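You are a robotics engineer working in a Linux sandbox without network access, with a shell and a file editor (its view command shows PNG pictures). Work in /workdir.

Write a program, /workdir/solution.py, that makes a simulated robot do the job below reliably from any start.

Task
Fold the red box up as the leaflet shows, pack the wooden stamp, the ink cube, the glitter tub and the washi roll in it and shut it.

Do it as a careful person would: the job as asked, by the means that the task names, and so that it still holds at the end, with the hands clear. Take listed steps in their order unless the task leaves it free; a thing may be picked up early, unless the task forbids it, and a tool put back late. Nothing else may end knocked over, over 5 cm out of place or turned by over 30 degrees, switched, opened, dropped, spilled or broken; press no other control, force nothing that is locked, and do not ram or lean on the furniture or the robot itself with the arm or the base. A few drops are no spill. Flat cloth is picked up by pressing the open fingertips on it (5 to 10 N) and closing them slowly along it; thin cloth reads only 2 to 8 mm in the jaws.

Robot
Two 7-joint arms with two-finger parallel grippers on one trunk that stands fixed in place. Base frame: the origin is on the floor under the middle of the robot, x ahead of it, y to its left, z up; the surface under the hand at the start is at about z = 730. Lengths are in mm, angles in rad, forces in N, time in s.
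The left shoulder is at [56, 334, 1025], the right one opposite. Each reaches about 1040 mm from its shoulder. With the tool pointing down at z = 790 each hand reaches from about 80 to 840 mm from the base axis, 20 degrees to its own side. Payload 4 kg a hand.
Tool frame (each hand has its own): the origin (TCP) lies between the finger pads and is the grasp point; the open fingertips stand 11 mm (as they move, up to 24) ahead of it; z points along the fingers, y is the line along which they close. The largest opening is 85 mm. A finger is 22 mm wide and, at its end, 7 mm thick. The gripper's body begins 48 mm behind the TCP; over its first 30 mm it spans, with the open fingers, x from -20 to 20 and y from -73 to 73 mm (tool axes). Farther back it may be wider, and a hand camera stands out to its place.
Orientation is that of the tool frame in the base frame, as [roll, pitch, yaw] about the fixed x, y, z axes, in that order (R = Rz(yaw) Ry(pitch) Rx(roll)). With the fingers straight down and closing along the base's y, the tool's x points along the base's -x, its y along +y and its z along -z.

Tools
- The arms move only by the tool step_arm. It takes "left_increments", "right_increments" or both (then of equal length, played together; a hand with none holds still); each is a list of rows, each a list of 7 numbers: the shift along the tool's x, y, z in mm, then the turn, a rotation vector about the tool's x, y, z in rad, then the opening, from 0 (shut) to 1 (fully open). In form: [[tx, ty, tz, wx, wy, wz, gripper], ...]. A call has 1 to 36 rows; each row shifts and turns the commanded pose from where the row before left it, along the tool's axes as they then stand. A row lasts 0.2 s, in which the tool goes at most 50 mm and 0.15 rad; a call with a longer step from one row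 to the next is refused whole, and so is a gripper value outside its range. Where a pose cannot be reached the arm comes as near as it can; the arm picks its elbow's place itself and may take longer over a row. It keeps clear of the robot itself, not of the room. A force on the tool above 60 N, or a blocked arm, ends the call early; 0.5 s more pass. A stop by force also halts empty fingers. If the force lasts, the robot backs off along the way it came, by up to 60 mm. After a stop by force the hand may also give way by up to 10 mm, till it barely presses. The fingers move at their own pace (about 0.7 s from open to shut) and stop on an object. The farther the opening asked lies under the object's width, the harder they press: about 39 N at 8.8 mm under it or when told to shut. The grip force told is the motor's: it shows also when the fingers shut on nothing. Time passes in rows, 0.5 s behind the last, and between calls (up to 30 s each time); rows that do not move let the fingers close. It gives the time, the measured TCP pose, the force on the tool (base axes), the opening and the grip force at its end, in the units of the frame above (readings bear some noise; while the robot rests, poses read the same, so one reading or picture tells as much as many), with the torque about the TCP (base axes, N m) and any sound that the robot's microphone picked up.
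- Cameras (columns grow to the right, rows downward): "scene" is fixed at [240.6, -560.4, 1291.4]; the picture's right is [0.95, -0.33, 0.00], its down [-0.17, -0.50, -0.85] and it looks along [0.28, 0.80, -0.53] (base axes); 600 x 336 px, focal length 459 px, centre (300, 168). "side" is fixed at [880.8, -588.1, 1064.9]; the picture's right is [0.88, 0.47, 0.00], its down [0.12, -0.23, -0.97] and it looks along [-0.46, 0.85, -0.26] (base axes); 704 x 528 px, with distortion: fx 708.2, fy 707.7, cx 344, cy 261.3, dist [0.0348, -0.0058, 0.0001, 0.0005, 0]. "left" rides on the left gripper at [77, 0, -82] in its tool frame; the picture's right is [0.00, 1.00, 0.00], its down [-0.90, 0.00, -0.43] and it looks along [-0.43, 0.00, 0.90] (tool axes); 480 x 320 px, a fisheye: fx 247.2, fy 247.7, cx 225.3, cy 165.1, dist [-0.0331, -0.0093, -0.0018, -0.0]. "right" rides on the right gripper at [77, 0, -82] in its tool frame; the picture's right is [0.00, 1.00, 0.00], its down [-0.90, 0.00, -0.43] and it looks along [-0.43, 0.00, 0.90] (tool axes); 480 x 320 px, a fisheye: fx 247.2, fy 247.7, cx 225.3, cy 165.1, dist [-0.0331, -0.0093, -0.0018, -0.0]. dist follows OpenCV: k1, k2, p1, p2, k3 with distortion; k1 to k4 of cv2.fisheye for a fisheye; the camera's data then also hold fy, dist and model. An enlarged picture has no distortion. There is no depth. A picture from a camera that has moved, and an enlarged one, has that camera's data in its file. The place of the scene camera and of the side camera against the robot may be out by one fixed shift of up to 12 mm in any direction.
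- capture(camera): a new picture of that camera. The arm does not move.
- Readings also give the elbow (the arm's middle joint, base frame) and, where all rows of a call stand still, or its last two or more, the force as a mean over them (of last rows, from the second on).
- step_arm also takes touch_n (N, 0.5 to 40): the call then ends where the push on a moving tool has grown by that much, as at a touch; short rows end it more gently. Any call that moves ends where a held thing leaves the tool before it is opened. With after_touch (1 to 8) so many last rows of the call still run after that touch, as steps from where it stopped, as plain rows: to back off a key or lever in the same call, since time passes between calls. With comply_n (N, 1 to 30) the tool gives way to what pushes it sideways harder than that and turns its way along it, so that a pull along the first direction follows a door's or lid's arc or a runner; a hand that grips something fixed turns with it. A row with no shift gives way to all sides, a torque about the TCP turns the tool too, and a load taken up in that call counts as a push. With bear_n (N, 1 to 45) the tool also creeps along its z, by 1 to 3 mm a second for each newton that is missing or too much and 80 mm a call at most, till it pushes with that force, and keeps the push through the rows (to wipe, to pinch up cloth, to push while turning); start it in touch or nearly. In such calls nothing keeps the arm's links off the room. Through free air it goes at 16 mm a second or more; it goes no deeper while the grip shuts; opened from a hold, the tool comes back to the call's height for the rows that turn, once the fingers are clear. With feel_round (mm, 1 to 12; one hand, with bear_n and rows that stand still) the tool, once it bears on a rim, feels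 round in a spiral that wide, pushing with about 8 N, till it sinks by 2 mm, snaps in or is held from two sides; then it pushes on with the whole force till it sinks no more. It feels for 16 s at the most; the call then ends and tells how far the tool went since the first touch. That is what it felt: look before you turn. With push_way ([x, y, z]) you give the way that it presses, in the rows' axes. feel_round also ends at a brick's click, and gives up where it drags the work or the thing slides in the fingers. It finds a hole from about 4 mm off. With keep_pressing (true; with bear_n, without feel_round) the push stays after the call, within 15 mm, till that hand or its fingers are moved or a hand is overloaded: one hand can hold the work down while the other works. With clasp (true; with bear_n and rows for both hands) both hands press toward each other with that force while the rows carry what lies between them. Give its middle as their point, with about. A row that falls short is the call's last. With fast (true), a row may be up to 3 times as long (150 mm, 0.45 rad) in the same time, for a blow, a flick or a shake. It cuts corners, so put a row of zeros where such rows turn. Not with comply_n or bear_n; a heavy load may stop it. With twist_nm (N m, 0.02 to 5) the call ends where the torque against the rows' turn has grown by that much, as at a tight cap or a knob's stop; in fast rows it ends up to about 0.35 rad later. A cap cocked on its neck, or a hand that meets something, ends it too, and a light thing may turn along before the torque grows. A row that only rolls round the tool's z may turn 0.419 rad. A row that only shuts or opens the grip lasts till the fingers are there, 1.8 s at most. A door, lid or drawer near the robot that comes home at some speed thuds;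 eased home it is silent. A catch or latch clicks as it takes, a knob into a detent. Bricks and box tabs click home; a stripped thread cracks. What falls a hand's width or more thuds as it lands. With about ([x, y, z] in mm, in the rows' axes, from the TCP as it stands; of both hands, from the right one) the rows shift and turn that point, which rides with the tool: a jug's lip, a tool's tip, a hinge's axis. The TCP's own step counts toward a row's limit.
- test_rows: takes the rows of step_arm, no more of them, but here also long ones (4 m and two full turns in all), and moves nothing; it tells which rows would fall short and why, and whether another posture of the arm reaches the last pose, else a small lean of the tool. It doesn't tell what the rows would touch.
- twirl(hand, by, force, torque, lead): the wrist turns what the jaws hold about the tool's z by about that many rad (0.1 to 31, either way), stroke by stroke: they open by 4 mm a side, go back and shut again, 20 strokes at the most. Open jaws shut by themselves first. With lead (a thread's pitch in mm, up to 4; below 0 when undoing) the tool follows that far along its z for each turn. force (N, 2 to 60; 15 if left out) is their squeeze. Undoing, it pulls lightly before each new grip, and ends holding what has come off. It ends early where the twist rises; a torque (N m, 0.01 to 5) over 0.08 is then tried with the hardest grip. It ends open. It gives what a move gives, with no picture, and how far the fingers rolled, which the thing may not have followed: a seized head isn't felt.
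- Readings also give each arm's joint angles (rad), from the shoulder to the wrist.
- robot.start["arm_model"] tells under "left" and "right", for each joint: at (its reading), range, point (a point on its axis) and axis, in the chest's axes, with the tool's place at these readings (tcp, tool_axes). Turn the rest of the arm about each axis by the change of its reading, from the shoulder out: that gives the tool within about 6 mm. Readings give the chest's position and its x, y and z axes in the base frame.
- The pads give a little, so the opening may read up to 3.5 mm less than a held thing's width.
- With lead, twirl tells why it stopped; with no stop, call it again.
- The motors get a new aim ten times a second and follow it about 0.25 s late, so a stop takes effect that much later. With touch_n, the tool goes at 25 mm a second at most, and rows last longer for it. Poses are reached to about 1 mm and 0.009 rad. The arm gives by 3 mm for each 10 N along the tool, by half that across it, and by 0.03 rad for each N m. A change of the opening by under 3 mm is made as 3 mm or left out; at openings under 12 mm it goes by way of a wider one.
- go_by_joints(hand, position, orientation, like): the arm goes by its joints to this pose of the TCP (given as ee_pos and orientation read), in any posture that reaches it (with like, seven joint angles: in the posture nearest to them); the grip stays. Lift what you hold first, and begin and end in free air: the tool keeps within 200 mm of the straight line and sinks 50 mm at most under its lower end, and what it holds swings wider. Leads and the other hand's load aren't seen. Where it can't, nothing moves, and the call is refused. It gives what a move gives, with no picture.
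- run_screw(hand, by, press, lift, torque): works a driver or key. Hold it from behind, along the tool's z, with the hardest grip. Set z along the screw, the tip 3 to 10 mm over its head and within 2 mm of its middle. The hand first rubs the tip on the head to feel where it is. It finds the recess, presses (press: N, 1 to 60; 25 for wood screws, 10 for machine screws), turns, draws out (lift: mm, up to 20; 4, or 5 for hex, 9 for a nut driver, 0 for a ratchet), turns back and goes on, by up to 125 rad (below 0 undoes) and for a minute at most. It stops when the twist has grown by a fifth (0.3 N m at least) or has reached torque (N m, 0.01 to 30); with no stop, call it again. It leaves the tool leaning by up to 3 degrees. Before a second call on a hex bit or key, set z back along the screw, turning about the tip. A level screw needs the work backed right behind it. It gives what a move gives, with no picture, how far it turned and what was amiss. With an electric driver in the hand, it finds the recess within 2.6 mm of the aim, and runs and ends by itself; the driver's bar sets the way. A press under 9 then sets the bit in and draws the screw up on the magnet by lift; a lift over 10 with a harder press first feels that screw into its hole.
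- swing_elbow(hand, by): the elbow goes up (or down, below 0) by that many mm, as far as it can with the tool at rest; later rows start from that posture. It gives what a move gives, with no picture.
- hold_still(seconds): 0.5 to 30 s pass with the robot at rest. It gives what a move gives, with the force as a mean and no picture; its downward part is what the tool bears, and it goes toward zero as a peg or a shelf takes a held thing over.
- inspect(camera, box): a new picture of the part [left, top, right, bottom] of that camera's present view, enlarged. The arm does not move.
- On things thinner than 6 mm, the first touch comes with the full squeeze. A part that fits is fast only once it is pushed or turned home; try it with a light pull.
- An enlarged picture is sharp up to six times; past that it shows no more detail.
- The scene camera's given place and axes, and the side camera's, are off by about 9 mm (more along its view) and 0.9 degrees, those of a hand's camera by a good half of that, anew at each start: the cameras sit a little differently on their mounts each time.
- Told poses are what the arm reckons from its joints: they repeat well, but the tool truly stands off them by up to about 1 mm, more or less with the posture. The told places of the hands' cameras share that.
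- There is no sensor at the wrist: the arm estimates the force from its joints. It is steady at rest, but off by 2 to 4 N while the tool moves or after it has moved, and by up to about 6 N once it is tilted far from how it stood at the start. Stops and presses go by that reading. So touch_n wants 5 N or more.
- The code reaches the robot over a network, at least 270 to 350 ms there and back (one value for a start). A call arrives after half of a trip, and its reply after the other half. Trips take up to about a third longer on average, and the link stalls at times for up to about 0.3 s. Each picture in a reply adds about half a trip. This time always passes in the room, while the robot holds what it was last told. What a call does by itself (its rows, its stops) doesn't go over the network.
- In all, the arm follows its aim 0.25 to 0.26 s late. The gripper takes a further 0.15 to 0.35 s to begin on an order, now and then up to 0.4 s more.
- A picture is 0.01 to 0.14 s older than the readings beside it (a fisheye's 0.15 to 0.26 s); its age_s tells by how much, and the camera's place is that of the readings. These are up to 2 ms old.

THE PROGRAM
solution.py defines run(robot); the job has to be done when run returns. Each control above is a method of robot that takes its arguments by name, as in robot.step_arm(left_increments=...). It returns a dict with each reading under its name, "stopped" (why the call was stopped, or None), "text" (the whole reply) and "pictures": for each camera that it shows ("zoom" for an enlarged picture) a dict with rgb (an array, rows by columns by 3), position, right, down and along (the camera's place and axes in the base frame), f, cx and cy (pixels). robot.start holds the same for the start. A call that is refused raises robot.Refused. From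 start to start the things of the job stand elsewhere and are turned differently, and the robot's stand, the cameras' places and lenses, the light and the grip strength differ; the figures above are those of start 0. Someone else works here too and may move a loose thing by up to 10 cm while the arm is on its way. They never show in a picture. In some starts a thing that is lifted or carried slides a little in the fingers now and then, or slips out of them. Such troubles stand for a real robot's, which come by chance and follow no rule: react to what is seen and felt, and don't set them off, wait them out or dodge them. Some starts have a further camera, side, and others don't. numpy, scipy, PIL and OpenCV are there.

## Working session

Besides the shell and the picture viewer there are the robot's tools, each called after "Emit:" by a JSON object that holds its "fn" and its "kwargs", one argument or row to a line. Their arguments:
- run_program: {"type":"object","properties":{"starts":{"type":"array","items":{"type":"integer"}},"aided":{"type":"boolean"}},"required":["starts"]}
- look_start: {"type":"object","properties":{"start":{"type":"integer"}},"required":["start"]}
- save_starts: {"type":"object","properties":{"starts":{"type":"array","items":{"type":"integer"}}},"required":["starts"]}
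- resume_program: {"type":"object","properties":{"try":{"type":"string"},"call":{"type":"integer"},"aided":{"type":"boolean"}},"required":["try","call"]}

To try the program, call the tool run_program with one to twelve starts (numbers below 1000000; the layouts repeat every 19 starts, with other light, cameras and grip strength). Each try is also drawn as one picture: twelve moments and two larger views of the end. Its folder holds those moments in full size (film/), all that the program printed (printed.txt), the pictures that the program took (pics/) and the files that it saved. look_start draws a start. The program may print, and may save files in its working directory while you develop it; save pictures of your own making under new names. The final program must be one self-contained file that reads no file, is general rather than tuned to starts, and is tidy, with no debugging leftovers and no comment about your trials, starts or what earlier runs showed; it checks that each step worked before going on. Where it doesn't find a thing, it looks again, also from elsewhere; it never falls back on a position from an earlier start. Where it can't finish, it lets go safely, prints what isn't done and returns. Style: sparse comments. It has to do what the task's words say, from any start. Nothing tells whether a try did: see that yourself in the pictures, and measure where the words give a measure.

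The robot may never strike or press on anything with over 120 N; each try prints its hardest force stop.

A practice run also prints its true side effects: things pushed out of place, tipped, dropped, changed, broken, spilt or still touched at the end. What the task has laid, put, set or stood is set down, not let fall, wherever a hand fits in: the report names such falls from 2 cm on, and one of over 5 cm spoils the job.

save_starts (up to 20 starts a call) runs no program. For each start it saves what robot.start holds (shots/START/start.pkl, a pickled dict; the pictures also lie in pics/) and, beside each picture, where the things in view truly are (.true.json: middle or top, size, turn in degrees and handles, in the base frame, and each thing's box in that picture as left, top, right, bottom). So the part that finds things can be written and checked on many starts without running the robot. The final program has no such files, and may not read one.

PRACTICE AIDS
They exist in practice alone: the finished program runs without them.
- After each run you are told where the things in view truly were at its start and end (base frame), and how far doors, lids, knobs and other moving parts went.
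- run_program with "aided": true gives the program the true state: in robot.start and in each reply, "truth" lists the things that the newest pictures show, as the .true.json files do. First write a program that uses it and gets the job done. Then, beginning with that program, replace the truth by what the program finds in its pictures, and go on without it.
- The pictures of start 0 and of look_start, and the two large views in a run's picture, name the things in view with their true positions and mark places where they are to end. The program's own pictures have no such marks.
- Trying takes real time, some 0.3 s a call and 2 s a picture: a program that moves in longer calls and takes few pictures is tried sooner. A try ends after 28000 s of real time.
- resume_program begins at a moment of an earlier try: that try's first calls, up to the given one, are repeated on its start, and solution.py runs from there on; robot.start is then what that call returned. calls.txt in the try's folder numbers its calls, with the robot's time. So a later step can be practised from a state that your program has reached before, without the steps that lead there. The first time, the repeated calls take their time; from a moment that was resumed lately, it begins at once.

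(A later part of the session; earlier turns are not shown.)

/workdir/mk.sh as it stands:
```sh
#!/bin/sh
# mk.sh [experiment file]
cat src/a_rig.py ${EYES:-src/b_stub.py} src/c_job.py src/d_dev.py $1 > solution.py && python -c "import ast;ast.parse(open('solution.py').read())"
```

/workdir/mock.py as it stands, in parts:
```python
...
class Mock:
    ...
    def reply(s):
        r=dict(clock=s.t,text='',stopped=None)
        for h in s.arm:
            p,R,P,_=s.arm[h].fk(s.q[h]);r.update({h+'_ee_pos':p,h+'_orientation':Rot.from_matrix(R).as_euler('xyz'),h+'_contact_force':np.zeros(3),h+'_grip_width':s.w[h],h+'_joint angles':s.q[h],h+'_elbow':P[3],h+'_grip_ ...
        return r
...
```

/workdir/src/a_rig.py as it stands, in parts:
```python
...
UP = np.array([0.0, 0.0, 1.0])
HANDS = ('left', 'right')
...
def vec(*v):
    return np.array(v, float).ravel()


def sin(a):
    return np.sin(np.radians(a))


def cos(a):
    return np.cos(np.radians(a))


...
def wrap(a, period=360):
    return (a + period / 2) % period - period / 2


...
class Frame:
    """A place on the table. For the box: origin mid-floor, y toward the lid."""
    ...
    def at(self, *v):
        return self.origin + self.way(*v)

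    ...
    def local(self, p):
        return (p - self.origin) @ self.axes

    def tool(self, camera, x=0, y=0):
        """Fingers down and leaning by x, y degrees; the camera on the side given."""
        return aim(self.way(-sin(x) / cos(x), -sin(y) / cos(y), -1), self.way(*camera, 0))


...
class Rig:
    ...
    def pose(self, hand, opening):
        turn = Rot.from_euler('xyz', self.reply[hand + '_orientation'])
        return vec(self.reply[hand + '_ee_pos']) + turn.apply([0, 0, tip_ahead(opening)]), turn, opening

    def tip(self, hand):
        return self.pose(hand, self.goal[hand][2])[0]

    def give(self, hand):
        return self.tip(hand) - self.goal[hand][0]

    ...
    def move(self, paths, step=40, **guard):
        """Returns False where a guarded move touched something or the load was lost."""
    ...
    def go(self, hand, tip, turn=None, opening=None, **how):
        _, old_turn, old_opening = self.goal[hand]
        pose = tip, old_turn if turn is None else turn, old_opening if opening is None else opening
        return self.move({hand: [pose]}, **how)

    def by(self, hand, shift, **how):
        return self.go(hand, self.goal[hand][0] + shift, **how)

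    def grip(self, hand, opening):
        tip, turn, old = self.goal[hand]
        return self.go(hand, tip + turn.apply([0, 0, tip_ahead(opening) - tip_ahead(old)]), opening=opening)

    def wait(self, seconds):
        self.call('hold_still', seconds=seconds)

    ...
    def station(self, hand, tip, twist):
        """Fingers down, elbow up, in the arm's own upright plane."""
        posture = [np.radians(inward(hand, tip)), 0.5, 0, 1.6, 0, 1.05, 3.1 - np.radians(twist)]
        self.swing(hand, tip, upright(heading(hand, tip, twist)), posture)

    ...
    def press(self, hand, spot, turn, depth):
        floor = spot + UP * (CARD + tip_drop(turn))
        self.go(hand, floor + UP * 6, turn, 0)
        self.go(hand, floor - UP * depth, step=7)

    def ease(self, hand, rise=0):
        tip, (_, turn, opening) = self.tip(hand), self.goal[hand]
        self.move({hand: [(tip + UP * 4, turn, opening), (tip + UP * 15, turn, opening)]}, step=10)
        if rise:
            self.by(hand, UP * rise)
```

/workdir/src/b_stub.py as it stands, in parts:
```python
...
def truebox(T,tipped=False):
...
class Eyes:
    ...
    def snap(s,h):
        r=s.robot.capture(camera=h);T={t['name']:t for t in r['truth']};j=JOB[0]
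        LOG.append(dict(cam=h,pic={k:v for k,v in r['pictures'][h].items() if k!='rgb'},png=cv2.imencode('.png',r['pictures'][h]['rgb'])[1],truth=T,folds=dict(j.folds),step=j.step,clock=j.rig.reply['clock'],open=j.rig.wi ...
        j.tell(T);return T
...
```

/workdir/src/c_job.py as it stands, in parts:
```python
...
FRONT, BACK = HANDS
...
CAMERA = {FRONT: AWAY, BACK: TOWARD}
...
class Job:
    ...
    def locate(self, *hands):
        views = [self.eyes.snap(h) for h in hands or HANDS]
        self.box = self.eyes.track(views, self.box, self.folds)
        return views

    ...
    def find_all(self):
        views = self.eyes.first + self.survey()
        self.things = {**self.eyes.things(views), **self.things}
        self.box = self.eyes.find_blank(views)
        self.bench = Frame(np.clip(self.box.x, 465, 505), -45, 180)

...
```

Emit:
{"fn": "resume_program", "kwargs": {
  "try": "037_start0",
  "call": 96,
  "aided": true
}}

```text
start 0: the program ran to its end; ended at 233 s after 26 calls; force stops 0; side effects: none; picture: runs/039_start0/film.png
truly, at the start (base frame, mm): red box middle [486.0, 173.0, 731.0], turned 177.0 degrees; wooden stamp middle [658.0, -48.0, 740.0], turned -124.0 degrees; red box inside top [486.0, 171.0, 733.0], turned 177.0 degrees; ink cube middle [593.0, -132.0, 739.0], turned -83.0 degrees; glitter tub middle [643.0, 343.0, 741.0], turned -142.0 degrees; washi roll middle [588.0, 46.0, 743.0], turned -158.0 degrees; red box lid flap middle [473.0, -99.0, 731.0], turned to 0.0 degrees (shut 90.0, open 0.0); red box inner wall middle [493.0, 323.0, 731.0], turned to -0.0 degrees (shut 90.0, open 0.0); red box lid middle [477.0, -13.0, 731.0], turned to 0.0 degrees (shut 90.0, open 0.0); red box wall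 top middle [492.0, 296.0, 731.0], turned to -0.0 degrees (shut 90.0, open 0.0); red box right lid wing middle [382.0, -12.0, 731.0], turned to 0.0 degrees (shut 90.0, open 0.0); red box front wall middle [491.0, 268.0, 731.0], turned to -0.0 degrees (shut 90.0, open 0.0); red box left lid wing middle [572.0, -21.0, 731.0], turned to -0.0 degrees (shut 90.0, open 0.0); red box left front ear middle [596.0, 265.0, 731.0], turned to -0.0 degrees (shut 90.0, open 0.0); red box right front ear middle [385.0, 275.0, 731.0], turned to -0.0 degrees (shut 90.0, open 0.0); red box back wall middle [482.0, 77.0, 731.0], turned to -0.0 degrees (shut 90.0, open 0.0)
truly, at the end (base frame, mm): red box middle [497.0, -43.0, 732.0], turned 179.0 degrees; wooden stamp middle [582.0, -400.0, 740.0], turned -157.0 degrees; red box inside top [497.0, -45.0, 733.0], turned 179.0 degrees; ink cube middle [642.0, -340.0, 739.0], turned -116.0 degrees; glitter tub middle [643.0, 343.0, 741.0], turned -142.0 degrees; washi roll middle [417.0, -415.0, 740.0], turned 154.0 degrees; red box left side middle [603.0, -45.0, 732.0], turned to 0.0 degrees (shut 90.0, open 0.0); red box right side middle [392.0, -41.0, 732.0], turned to 0.1 degrees (shut 90.0, open 0.0); red box front wall middle [499.0, 52.0, 732.0], turned to 0.0 degrees (shut 90.0, open 0.0); red box back wall middle [496.0, -139.0, 732.0], turned to -0.0 degrees (shut 90.0, open 0.0); red box left back ear middle [601.0, -140.0, 732.0], turned to 0.0 degrees (shut 90.0, open 0.0); red box left front ear middle [605.0, 52.0, 732.0], turned to 0.0 degrees (shut 90.0, open 0.0); red box right front ear middle [394.0, 56.0, 732.0], turned to 0.0 degrees (shut 90.0, open 0.0); red box right back ear middle [390.0, -137.0, 732.0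], turned to 0.0 degrees (shut 90.0, open 0.0); red box wall top middle [500.0, 80.0, 732.0], turned to -0.0 degrees (shut 90.0, open 0.0); red box inner wall middle [500.0, 107.0, 732.0], turned to -0.0 degrees (shut 90.0, open 0.0)
truly, parts that move: red box lid flap turns from 90 (shut) to 0 (open) degrees: 0 at the start, 0 to 0 on the way, 0 at the end; red box inner wall turns from 90 (shut) to 0 (open) degrees: -0 at the start, -0 to -0 on the way, -0 at the end; red box lid turns from 90 (shut) to 0 (open) degrees: 0 at the start, 0 to 0 on the way, 0 at the end; red box wall top turns from 90 (shut) to 0 (open) degrees: -0 at the start, -0 to -0 on the way, -0 at the end; red box right lid wing turns from 90 (shut) to 0 (open) degrees: 0 at the start, 0 to 0 on the way, 0 at the end; red box front wall turns from 90 (shut) to 0 (open) degrees: -0 at the start, -0 to -0 on the way, 0 at the end; red box left lid wing turns from 90 (shut) to 0 (open) degrees: -0 at the start, -0 to -0 on the way, -0 at the end; red box left front ear turns from 90 (shut) to 0 (open) degrees: -0 at the start, -0 to -0 on the way, 0 at the end
box(491,-41,179) 
 sq r: e=[ 7.8 -0.5  1.3] F=[13.4 -0.2  6.5] (0.0, [496.0, -43.0, 731.0])
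 30 r: e=[-0.1 -0.2  0. ] F=[-0.7 -2.3 -1. ] (0.1, [498.0, -43.0, 731.0])box(498,-43,179) 
 50 r: e=[-0.4 -0.1  0.7] F=[-0.5 -1.4  0.6] (0.1, [498.0, -43.0, 731.0])
 70 r: e=[-0.2  0.   0.4] F=[-0.6 -0.8  1.5] (0.1, [498.0, -43.0, 731.0])
 85 r: e=[-0.3  0.1  1.2] F=[-0.3 -0.6  0.9] (0.1, [498.0, -43.0, 731.0])
 off r: e=[0.  0.1 0.7] F=[-0.1 -1.2 -0.3] (0.1, [498.0, -43.0, 731.0])
```

```bash
cd /workdir && cat > exp/e1.py <<'E'

def ang(j,h,name):
    T={t['name']:t for t in j.rig.robot.capture(camera=h)['truth']}
    return T.get('red box '+name,{}).get('now'), T.get('red box',{})
def run(robot):
    j=Job(robot);rig=j.rig;j.box=Frame(491,-41,179);j.locate()
    s=1;worker,holder=BACK,FRONT;box=j.box
    turn, leaning = box.tool(CAMERA[worker]), box.tool(CAMERA[holder], -s * 12)
    rig.goal={h:rig.pose(h,0) for h in HANDS}
    rig.move({worker: [(box.at(s * 148, 0, 90), turn, 0)], holder: [(box.at(-s * 38, 0, 90), leaning, 0)]})
    rig.press(holder, box.at(-s * 37, 0, 0), leaning, 19);hand=worker;length=48
    for rate,squeeze in [(r,q) for r in (1,2.5,5) for q in (3,5,7,10)]+[(.5,5),(10,5)]:
        a0,b=ang(j,hand,'right side');box=Frame(*b['centre'][:2],b['yaw'])
        way=box.way(1,0,0);rim=box.at(129.5,0,0);offset=way*11
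        start = rim + offset + way * 6
        rig.move({hand: [(start + UP * 25, turn, 0), (start + UP * 5, turn, 0)]})
        rig.move({hand: [(start - UP, turn, 0), (start - UP - way * (squeeze + 6), turn, 0)]}, step=5)
        for _ in range(3):
            felt = rig.give(hand) @ way
            if felt > squeeze - 0.7: break
            rig.by(hand, -way * max(1, (squeeze - felt) * 1.3), step=4)
        felt = rig.give(hand) @ way;z0=rig.tip(hand)[2]-730;F0=vec(rig.reply[hand+'_contact_force'])@box.axes
        hinge = rim + way * ((rig.tip(hand) - rim - offset) @ way - length)
        radius = length - felt - 1
        rig.move({hand: [(hinge + offset + way * radius * cos(a)+ UP * (radius * sin(a) + np.interp(a, [0, 15, 90], [-1, 1, 2])), turn, 0) for a in np.linspace(0, 15, int(12/rate)+1)[1:]]})
        a,_=ang(j,hand,'right side');z=rig.tip(hand)[2]-730
        print(f'\nrate {rate} sq {squeeze} felt {felt:.1f} F0 {F0[0]:.1f} z0 {z0:.1f} a0 {a0} -> a {a} z {z:.1f} slip {z-z0-48*sin(a):.1f} e={rig.give(hand)@box.axes} F={vec(rig.reply[hand+"_contact_force"])@box.axes} x{box.x}',end='')
        rig.by(hand,way*18+UP*3)
    rig.by(worker,UP*60);rig.ease(holder,60)
E
./mk.sh exp/e1.py
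```

```text
(no output)
```

Emit:
{"fn": "resume_program", "kwargs": {
  "try": "037_start0",
  "call": 96,
  "aided": true
}}

```text
start 0: the program ran to its end; ended at 315 s after 92 calls; force stops 0; side effects: none; picture: runs/040_start0/film.png
truly, at the start (base frame, mm): red box middle [486.0, 173.0, 731.0], turned 177.0 degrees; wooden stamp middle [658.0, -48.0, 740.0], turned -124.0 degrees; red box inside top [486.0, 171.0, 733.0], turned 177.0 degrees; ink cube middle [593.0, -132.0, 739.0], turned -83.0 degrees; glitter tub middle [643.0, 343.0, 741.0], turned -142.0 degrees; washi roll middle [588.0, 46.0, 743.0], turned -158.0 degrees; red box lid flap middle [473.0, -99.0, 731.0], turned to 0.0 degrees (shut 90.0, open 0.0); red box inner wall middle [493.0, 323.0, 731.0], turned to -0.0 degrees (shut 90.0, open 0.0); red box lid middle [477.0, -13.0, 731.0], turned to 0.0 degrees (shut 90.0, open 0.0); red box wall top middle [492.0, 296.0, 731.0], turned to -0.0 degrees (shut 90.0, open 0.0); red box right lid wing middle [382.0, -12.0, 731.0], turned to 0.0 degrees (shut 90.0, open 0.0); red box front wall middle [491.0, 268.0, 731.0], turned to -0.0 degrees (shut 90.0, open 0.0); red box left lid wing middle [572.0, -21.0, 731.0], turned to -0.0 degrees (shut 90.0, open 0.0); red box left front ear middle [596.0, 265.0, 731.0], turned to -0.0 degrees (shut 90.0, open 0.0); red box right front ear middle [385.0, 275.0, 731.0], turned to -0.0 degrees (shut 90.0, open 0.0); red box back wall middle [482.0, 77.0, 731.0], turned to -0.0 degrees (shut 90.0, open 0.0)
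truly, at the end (base frame, mm): red box middle [501.0, -45.0, 732.0], turned 180.0 degrees; wooden stamp middle [582.0, -400.0, 740.0], turned -157.0 degrees; red box inside top [501.0, -46.0, 733.0], turned 180.0 degrees; ink cube middle [642.0, -340.0, 739.0], turned -116.0 degrees; glitter tub middle [643.0, 343.0, 741.0], turned -142.0 degrees; washi roll middle [417.0, -415.0, 740.0], turned 154.0 degrees; red box right side middle [396.0, -44.0, 732.0], turned to 0.1 degrees (shut 90.0, open 0.0); red box left side middle [607.0, -45.0, 732.0], turned to 0.0 degrees (shut 90.0, open 0.0); red box right back ear middle [395.0, -139.0, 732.0], turned to 0.0 degrees (shut 90.0, open 0.0); red box right front ear middle [396.0, 53.0, 732.0], turned to 0.0 degrees (shut 90.0, open 0.0); red box front wall middle [502.0, 51.0, 732.0], turned to 0.0 degrees (shut 90.0, open 0.0); red box back wall middle [501.0, -140.0, 731.0], turned to -0.0 degrees (shut 90.0, open 0.0); red box left back ear middle [606.0, -140.0, 732.0], turned to 0.0 degrees (shut 90.0, open 0.0); red box left front ear middle [607.0, 52.0, 732.0], turned to 0.0 degrees (shut 90.0, open 0.0); red box wall top middle [502.0, 79.0, 732.0], turned to -0.0 degrees (shut 90.0, open 0.0); red box inner wall middle [502.0, 106.0, 732.0], turned to -0.0 degrees (shut 90.0, open 0.0)
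truly, parts that move: red box lid flap turns from 90 (shut) to 0 (open) degrees: 0 at the start, 0 to 0 on the way, 0 at the end; red box inner wall turns from 90 (shut) to 0 (open) degrees: -0 at the start, -0 to -0 on the way, -0 at the end; red box lid turns from 90 (shut) to 0 (open) degrees: 0 at the start, 0 to 0 on the way, 0 at the end; red box wall top turns from 90 (shut) to 0 (open) degrees: -0 at the start, -0 to -0 on the way, -0 at the end; red box right lid wing turns from 90 (shut) to 0 (open) degrees: 0 at the start, 0 to 0 on the way, 0 at the end; red box front wall turns from 90 (shut) to 0 (open) degrees: -0 at the start, -0 to -0 on the way, 0 at the end; red box left lid wing turns from 90 (shut) to 0 (open) degrees: -0 at the start, -0 to -0 on the way, -0 at the end; red box left front ear turns from 90 (shut) to 0 (open) degrees: -0 at the start, -0 to -0 on the way, 0 at the end
box(491,-41,179) 
rate 1 sq 3 felt 2.5 F0 4.5 z0 0.5 a0 0.0 -> a 1.2 z 12.8 slip 11.3 e=[-0.1 -0.6  0.3] F=[-0.9 -2.5  0.8] x492.0
rate 1 sq 5 felt 5.1 F0 8.3 z0 0.4 a0 1.2 -> a 12.7 z 9.9 slip -1.1 e=[ 4.9  0.3 -1.9] F=[ 6.3 -1.5 -2.7] x494.0
rate 1 sq 7 felt 7.2 F0 11.8 z0 0.6 a0 0.1 -> a 10.0 z 8.9 slip -0.1 e=[ 6.9 -0.5 -2.5] F=[ 8.8 -0.8 -1.1] x496.0
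rate 1 sq 10 felt 10.3 F0 16.7 z0 0.5 a0 -0.0 -> a 10.0 z 8.8 slip -0.0 e=[ 8.9 -0.8 -1.7] F=[12.  -0.7 -1.5] x498.0
rate 2.5 sq 3 felt 3.3 F0 5.2 z0 0.2 a0 0.1 -> a 0.6 z 12.3 slip 11.6 e=[ 0.2 -0.9  0. ] F=[-1.9 -0.6  0.8] x501.0
rate 2.5 sq 5 felt 4.4 F0 8.9 z0 0.3 a0 0.6 -> a 12.6 z 10.2 slip -0.7 e=[ 5.8 -1.3 -1.9] F=[ 8.4 -2.5 -2.2] x500.0
rate 2.5 sq 7 felt 6.4 F0 12.4 z0 0.4 a0 0.0 -> a 11.2 z 9.8 slip 0.1 e=[ 7.8 -1.6 -1.7] F=[10.1 -3.3 -1.9] x500.0
rate 2.5 sq 10 felt 10.3 F0 16.2 z0 0.5 a0 0.1 -> a 8.9 z 7.9 slip -0.0 e=[10.6 -0.6 -2.6] F=[15.9 -1.2  0.5] x501.0
rate 5 sq 3 felt 3.0 F0 5.6 z0 0.2 a0 0.0 -> a 0.3 z 12.9 slip 12.4 e=[ 0.3 -0.5  0.6] F=[ 1.8 -0.8  1.1] x502.0
rate 5 sq 5 felt 5.1 F0 8.3 z0 0.5 a0 0.3 -> a 11.5 z 9.8 slip -0.4 e=[ 6.7 -1.5 -2.1] F=[ 8.6 -3.  -2.4] x502.0
rate 5 sq 7 felt 7.0 F0 11.7 z0 0.4 a0 0.0 -> a 9.9 z 9.0 slip 0.2 e=[ 8.7 -1.1 -2.4] F=[11.5 -1.6 -0.9] x502.0
rate 5 sq 10 felt 9.9 F0 14.3 z0 0.7 a0 0.1 -> a 9.2 z 8.4 slip 0.0 e=[11.4 -0.6 -2.2] F=[14.8 -1.9  0.9] x502.0
rate 0.5 sq 5 felt 4.5 F0 8.5 z0 0.4 a0 -0.0 -> a 10.2 z 9.6 slip 0.6 e=[ 6.3 -0.5 -2.4] F=[ 7.9 -3.4 -1. ] x502.0
rate 10 sq 5 felt 4.8 F0 8.7 z0 0.4 a0 -0.0 -> a 0.1 z 11.5 slip 11.0 e=[-0.2 -0.3 -0.4] F=[-0.3 -2.2  0.5] x502.0
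```

```bash
cd /workdir && python - <<'E'
s=open('exp/e1.py').read()
a=s.index('    for rate,squeeze in');b=s.index("        a0,b=ang")
s=s[:a]+"    for rate,squeeze in [(2,7),(2,10),(2,14)]:\n"+s[b:]
a=s.index("        rig.move({hand: [(hinge + offset + way * radius");b=s.index("        rig.by(hand,way*18")
s=s[:a]+'''        print(f'\\nsq {squeeze} felt {felt:.1f} F0 {F0} z0 {z0:.1f} a0 {a0}',end='')
        for c in range(0,40,5):
            rig.move({hand: [(hinge + offset + way * radius * cos(a)+ UP * (radius * sin(a) + np.interp(a, [0, 15, 90], [-1, 1, 2])), turn, 0) for a in np.linspace(c, c+5, 3)[1:]]})
            a,_=ang(j,hand,'right side');z=rig.tip(hand)[2]-730;F=vec(rig.reply[hand+"_contact_force"])@box.axes
            print(f'\\n  {c+5}: a {a} slip {z-z0-48*sin(a):.1f} e={rig.give(hand)@box.axes} Fr {F[0]*cos(a)+F[2]*sin(a):.1f} Ft {F[0]*sin(a)-F[2]*cos(a):.1f}',end='')
            if a<1.5 and c>5: break
'''+s[b:].replace('way*18+UP*3','way*28+UP*3')
open('exp/e1.py','w').write(s)
E
./mk.sh exp/e1.py
```

```text
(no output)
```

Emit:
{"fn": "resume_program", "kwargs": {
  "try": "037_start0",
  "call": 96,
  "aided": true
}}

```text
start 0: the program ran to its end; ended at 262 s after 58 calls; force stops 0; side effects: none; picture: runs/041_start0/film.png
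truly, at the start (base frame, mm): red box middle [486.0, 173.0, 731.0], turned 177.0 degrees; wooden stamp middle [658.0, -48.0, 740.0], turned -124.0 degrees; red box inside top [486.0, 171.0, 733.0], turned 177.0 degrees; ink cube middle [593.0, -132.0, 739.0], turned -83.0 degrees; glitter tub middle [643.0, 343.0, 741.0], turned -142.0 degrees; washi roll middle [588.0, 46.0, 743.0], turned -158.0 degrees; red box lid flap middle [473.0, -99.0, 731.0], turned to 0.0 degrees (shut 90.0, open 0.0); red box inner wall middle [493.0, 323.0, 731.0], turned to -0.0 degrees (shut 90.0, open 0.0); red box lid middle [477.0, -13.0, 731.0], turned to 0.0 degrees (shut 90.0, open 0.0); red box wall top middle [492.0, 296.0, 731.0], turned to -0.0 degrees (shut 90.0, open 0.0); red box right lid wing middle [382.0, -12.0, 731.0], turned to 0.0 degrees (shut 90.0, open 0.0); red box front wall middle [491.0, 268.0, 731.0], turned to -0.0 degrees (shut 90.0, open 0.0); red box left lid wing middle [572.0, -21.0, 731.0], turned to -0.0 degrees (shut 90.0, open 0.0); red box left front ear middle [596.0, 265.0, 731.0], turned to -0.0 degrees (shut 90.0, open 0.0); red box right front ear middle [385.0, 275.0, 731.0], turned to -0.0 degrees (shut 90.0, open 0.0); red box back wall middle [482.0, 77.0, 731.0], turned to -0.0 degrees (shut 90.0, open 0.0)
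truly, at the end (base frame, mm): red box middle [508.0, -44.0, 732.0], turned 180.0 degrees; wooden stamp middle [582.0, -400.0, 740.0], turned -157.0 degrees; red box inside top [508.0, -46.0, 733.0], turned 180.0 degrees; ink cube middle [642.0, -340.0, 739.0], turned -116.0 degrees; glitter tub middle [643.0, 343.0, 741.0], turned -142.0 degrees; washi roll middle [417.0, -415.0, 740.0], turned 154.0 degrees; red box right side middle [402.0, -43.0, 735.0], turned to 7.4 degrees (shut 90.0, open 0.0); red box left side middle [613.0, -45.0, 732.0], turned to 0.0 degrees (shut 90.0, open 0.0); red box front wall middle [509.0, 52.0, 732.0], turned to 0.0 degrees (shut 90.0, open 0.0); red box back wall middle [507.0, -140.0, 732.0], turned to -0.0 degrees (shut 90.0, open 0.0); red box right front ear middle [403.0, 54.0, 735.0], turned to 0.0 degrees (shut 90.0, open 0.0); red box right back ear middle [402.0, -138.0, 735.0], turned to 0.0 degrees (shut 90.0, open 0.0); red box left back ear middle [612.0, -140.0, 732.0], turned to 0.1 degrees (shut 90.0, open 0.0); red box left front ear middle [614.0, 52.0, 732.0], turned to 0.1 degrees (shut 90.0, open 0.0); red box wall top middle [509.0, 79.0, 732.0], turned to -0.0 degrees (shut 90.0, open 0.0); red box inner wall middle [509.0, 106.0, 732.0], turned to -0.0 degrees (shut 90.0, open 0.0)
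truly, parts that move: red box lid flap turns from 90 (shut) to 0 (open) degrees: 0 at the start, 0 to 0 on the way, 0 at the end; red box inner wall turns from 90 (shut) to 0 (open) degrees: -0 at the start, -0 to -0 on the way, -0 at the end; red box lid turns from 90 (shut) to 0 (open) degrees: 0 at the start, 0 to 0 on the way, 0 at the end; red box wall top turns from 90 (shut) to 0 (open) degrees: -0 at the start, -0 to -0 on the way, -0 at the end; red box right lid wing turns from 90 (shut) to 0 (open) degrees: 0 at the start, 0 to 0 on the way, 0 at the end; red box front wall turns from 90 (shut) to 0 (open) degrees: -0 at the start, -0 to -0 on the way, 0 at the end; red box left lid wing turns from 90 (shut) to 0 (open) degrees: -0 at the start, -0 to -0 on the way, -0 at the end; red box left front ear turns from 90 (shut) to 0 (open) degrees: -0 at the start, -0 to 0.1 on the way, 0.1 at the end
box(491,-41,179) 
sq 7 felt 7.1 F0 [11.7 -0.6  6. ] z0 0.5 a0 0.0
  5: a 1.2 slip 0.1 e=[ 7.2 -0.4 -1.6] Fr 10.2 Ft 0.5
  10: a 6.3 slip -0.1 e=[ 7.1 -0.4 -1.6] Fr 9.2 Ft 2.1
  15: a 11.1 slip -0.0 e=[ 7.1 -0.2 -1.7] Fr 8.9 Ft 3.6
  20: a 0.0 slip 14.7 e=[-0.7 -0.7  0.4] Fr -1.7 Ft -2.0
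sq 10 felt 10.0 F0 [15.6 -0.8  7.9] z0 0.5 a0 0.0
  5: a 1.1 slip -0.7 e=[ 8.6 -0.5 -2.2] Fr 12.6 Ft -0.7
  10: a 4.7 slip 0.1 e=[ 8.8 -0.3 -2.3] Fr 12.5 Ft 2.4
  15: a 9.2 slip 0.0 e=[ 8.8 -0.2 -2.4] Fr 12.5 Ft 3.3
  20: a 13.0 slip 0.1 e=[ 9.1 -0.1 -2.4] Fr 12.0 Ft 3.6
  25: a 0.0 slip 16.1 e=[-0.  -0.8 -0.2] Fr -0.8 Ft -1.4
sq 14 felt 14.4 F0 [22.4 -1.9  9.4] z0 0.7 a0 0.0
  5: a -0.0 slip 0.2 e=[11.3 -0.3 -1.7] Fr 16.3 Ft -2.7
  10: a 3.9 slip -0.2 e=[11.2 -0.1 -2.2] Fr 15.4 Ft 1.1
  15: a 7.5 slip -0.4 e=[11.5 -0.2 -2.9] Fr 15.5 Ft 3.4
  20: a 11.1 slip -0.2 e=[11.7 -0.2 -2.5] Fr 14.7 Ft 3.4
  25: a 14.2 slip -0.2 e=[12.3 -0.1 -2.6] Fr 16.7 Ft 4.8
  30: a 17.6 slip -0.2 e=[12.9 -0.3 -2.5] Fr 17.7 Ft 5.1
  35: a 21.2 slip 0.0 e=[13.2 -0.4 -1.9] Fr 19.1 Ft 5.7
  40: a 25.8 slip 0.0 e=[13.5 -0.3 -0.7] Fr 21.1 Ft 5.3
```

```bash
cd /workdir && cat > exp/e1.py <<'E'

def ang(j,h,name):
    T={t['name']:t for t in j.rig.robot.capture(camera=h)['truth']}
    return T.get('red box '+name,{}).get('now'), T.get('red box',{})
def run(robot):
    j=Job(robot);rig=j.rig;j.box=Frame(491,-41,179);j.locate()
    s=1;worker,holder=BACK,FRONT;box=j.box
    turn, leaning = box.tool(CAMERA[worker]), box.tool(CAMERA[holder], -s * 12)
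    rig.goal={h:rig.pose(h,0) for h in HANDS}
    rig.move({worker: [(box.at(s * 148, 0, 90), turn, 0)], holder: [(box.at(-s * 38, 0, 90), leaning, 0)]})
    rig.press(holder, box.at(-s * 37, 0, 0), leaning, 19);hand=worker;length=48;half=11;w=7.5
    for squeeze in (6,8):
        a0,b=ang(j,hand,'right side');box=Frame(*b['centre'][:2],b['yaw'])
        way=box.way(1,0,0);rim=box.at(129.5,0,0);along=box.way(0,-1,0)
        def pose(p,roll,yaw,corner=1):
            R=Rot.from_rotvec(np.cross(way,along)*np.radians(yaw))*Rot.from_rotvec(np.cross(along,UP)*np.radians(roll))
            return p-R.apply(along*w*corner-way*half),R*turn,0
        def say(tag):
            a,b=ang(j,hand,'right side');F=vec(rig.reply[hand+"_contact_force"])@box.axes
            print(f'\n  {tag}: a {a} z {rig.tip(hand)[2]-730:.1f} e={rig.give(hand)@box.axes} F {F} x {b["centre"][0]}',end='');return a
        start = rim + way * 9
        rig.move({hand: [pose(start + UP * 40,0,7), pose(start + UP * 5,0,7)]})
        rig.move({hand: [pose(start - UP,0,7), pose(start - UP - way * (squeeze + 10),0,7)]}, step=5)
        push=squeeze+1
        for _ in range(3):
            felt = rig.give(hand) @ way
            if felt > squeeze - 0.7: break
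            more=max(1, (squeeze - felt) * 1.3);push+=more
            rig.by(hand, -way * more, step=4)
        felt = rig.give(hand) @ way
        hinge = rim + way * (felt-push - length);radius=length-felt-1;say(f'sq {squeeze} a0 {a0}')
        def at(a): return hinge+way*radius*cos(a)+UP*(radius*sin(a)+np.interp(a,[0,15,90],[-1,1,2]))
        rig.move({hand:[pose(at(a),np.interp(a,[4,12],[0,17]),7) for a in (2,4,6,8,10,12)]});say('rolled')
        rig.move({hand:[pose(at(12),17,y) for y in (3,0)]+[pose(at(12)-along*2*w*cos(17)-UP*2*w*sin(17),17,-4,-1)]});say('yawed')
        for c in range(12,40,6):
            rig.move({hand:[pose(at(a)-along*2*w*cos(17)-UP*2*w*sin(17),17,-4,-1) for a in (c+3,c+6)]})
            if say(c+6)<1.5: break
        else: break
        rig.by(hand,way*28+UP*3)
    rig.by(worker,UP*60);rig.ease(holder,60)
E
./mk.sh exp/e1.py
```

```text
(no output)
```

Emit:
{"fn": "resume_program", "kwargs": {
  "try": "037_start0",
  "call": 96,
  "aided": true
}}

```text
start 0: the program ran to its end; ended at 234 s after 27 calls; force stops 0; side effects: none; picture: runs/042_start0/film.png
truly, at the start (base frame, mm): red box middle [486.0, 173.0, 731.0], turned 177.0 degrees; wooden stamp middle [658.0, -48.0, 740.0], turned -124.0 degrees; red box inside top [486.0, 171.0, 733.0], turned 177.0 degrees; ink cube middle [593.0, -132.0, 739.0], turned -83.0 degrees; glitter tub middle [643.0, 343.0, 741.0], turned -142.0 degrees; washi roll middle [588.0, 46.0, 743.0], turned -158.0 degrees; red box lid flap middle [473.0, -99.0, 731.0], turned to 0.0 degrees (shut 90.0, open 0.0); red box inner wall middle [493.0, 323.0, 731.0], turned to -0.0 degrees (shut 90.0, open 0.0); red box lid middle [477.0, -13.0, 731.0], turned to 0.0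 degrees (shut 90.0, open 0.0); red box wall top middle [492.0, 296.0, 731.0], turned to -0.0 degrees (shut 90.0, open 0.0); red box right lid wing middle [382.0, -12.0, 731.0], turned to 0.0 degrees (shut 90.0, open 0.0); red box front wall middle [491.0, 268.0, 731.0], turned to -0.0 degrees (shut 90.0, open 0.0); red box left lid wing middle [572.0, -21.0, 731.0], turned to -0.0 degrees (shut 90.0, open 0.0); red box left front ear middle [596.0, 265.0, 731.0], turned to -0.0 degrees (shut 90.0, open 0.0); red box right front ear middle [385.0, 275.0, 731.0], turned to -0.0 degrees (shut 90.0, open 0.0); red box back wall middle [482.0, 77.0, 731.0], turned to -0.0 degrees (shut 90.0, open 0.0)
truly, at the end (base frame, mm): red box middle [498.0, -44.0, 732.0], turned 179.0 degrees; wooden stamp middle [582.0, -400.0, 740.0], turned -157.0 degrees; red box inside top [498.0, -45.0, 733.0], turned 179.0 degrees; ink cube middle [642.0, -340.0, 739.0], turned -116.0 degrees; glitter tub middle [643.0, 343.0, 741.0], turned -142.0 degrees; washi roll middle [417.0, -415.0, 740.0], turned 154.0 degrees; red box right side middle [393.0, -42.0, 738.0], turned to 15.4 degrees (shut 90.0, open 0.0); red box left side middle [604.0, -45.0, 732.0], turned to 0.0 degrees (shut 90.0, open 0.0); red box right back ear middle [392.0, -138.0, 738.0], turned to 0.0 degrees (shut 90.0, open 0.0); red box front wall middle [499.0, 52.0, 732.0], turned to 0.0 degrees (shut 90.0, open 0.0); red box back wall middle [497.0, -140.0, 732.0], turned to 0.0 degrees (shut 90.0, open 0.0); red box right front ear middle [394.0, 55.0, 738.0], turned to 0.0 degrees (shut 90.0, open 0.0); red box left front ear middle [605.0, 52.0, 732.0], turned to 0.0 degrees (shut 90.0, open 0.0); red box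 left back ear middle [602.0, -140.0, 732.0], turned to 0.0 degrees (shut 90.0, open 0.0); red box wall top middle [499.0, 79.0, 732.0], turned to -0.0 degrees (shut 90.0, open 0.0); red box inner wall middle [500.0, 106.0, 732.0], turned to -0.0 degrees (shut 90.0, open 0.0)
truly, parts that move: red box lid flap turns from 90 (shut) to 0 (open) degrees: 0 at the start, 0 to 0 on the way, 0 at the end; red box inner wall turns from 90 (shut) to 0 (open) degrees: -0 at the start, -0 to -0 on the way, -0 at the end; red box lid turns from 90 (shut) to 0 (open) degrees: 0 at the start, 0 to 0 on the way, 0 at the end; red box wall top turns from 90 (shut) to 0 (open) degrees: -0 at the start, -0 to -0 on the way, -0 at the end; red box right lid wing turns from 90 (shut) to 0 (open) degrees: 0 at the start, 0 to 0 on the way, 0 at the end; red box front wall turns from 90 (shut) to 0 (open) degrees: -0 at the start, -0 to -0 on the way, 0 at the end; red box left lid wing turns from 90 (shut) to 0 (open) degrees: -0 at the start, -0 to -0 on the way, -0 at the end; red box left front ear turns from 90 (shut) to 0 (open) degrees: -0 at the start, -0 to -0 on the way, 0 at the end
box(491,-41,179) 
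  sq 6 a0 0.0: a -0.0 z 0.4 e=[ 6.1 -0.4  1.4] F [11.8 -0.5  5.1] x 495.0
  rolled: a 7.1 z 5.9 e=[ 5.1  0.  -1. ] F [ 5.1 -1.5 -0.8] x 497.0
  yawed: a 6.2 z 5.3 e=[ 5.3 -0.1 -1.6] F [ 8.3 -1.3  0.2] x 497.0
  18: a 11.0 z 9.3 e=[ 5.8  0.3 -2.2] F [ 7.1 -2.  -1.2] x 497.0
  24: a 15.9 z 13.3 e=[ 6.2  0.2 -2.3] F [ 9.2 -1.9 -2.5] x 497.0
  30: a 21.8 z 18.1 e=[ 6.6  0.5 -1.4] F [ 8.   0.  -1.5] x 498.0
  36: a 26.4 z 21.4 e=[ 7.5  0.7 -1.8] F [ 9.5  0.7 -0.4] x 498.0
  42: a 32.3 z 25.9 e=[ 7.6  0.6 -0.7] F [12.4 -0.5  3. ] x 498.0
```

```bash
cd /workdir && cat > exp/e2.py <<'E'

def run(robot):
    j=Job(robot);rig=j.rig;j.find_all();box=j.box
    rev=abs(box.yaw)<90
    pin,hand=(BACK,FRONT) if rev else (FRONT,BACK)
    def F(h):
        rig.wait(.5);return vec(rig.reply[h+'_contact_force'])@box.axes
    def where():
        b=truebox(j.eyes.snap(hand));return box.local(b.origin)[:2],round(wrap(b.yaw-box.yaw),1)
    j.tell=lambda T:0
    rig.station(pin,box.at(0,-140,200),20);rig.station(hand,box.at(0,40,200),20)
    for h in HANDS: rig.grip(h,0)
    rig.press(pin,box.at(0,-140,0),rig.goal[pin][1],22)
    rig.press(hand,box.at(0,40,0),rig.goal[hand][1],8)
    def slide(tag):
        o=[]
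        for x in (25,-25,0):
            rig.go(hand,vec(*box.at(x,40,0)[:2],rig.goal[hand][0][2]),step=5);o.append((F(hand),rig.give(hand)@box.axes,where()))
        print(f'\n{tag} mu {(o[1][0][0]-o[0][0][0])/(o[0][0][2]+o[1][0][2]):.2f} N {o[0][0][2]:.0f},{o[1][0][2]:.0f} ex {o[0][1][0]:.1f},{o[1][1][0]:.1f} box',*[f'{p[2][0]}{p[2][1]}' for p in o],end='')
    slide('pinned');rig.ease(pin,80);slide('free');rig.ease(hand,80)
E
./mk.sh exp/e2.py
```

```text
(no output)
```

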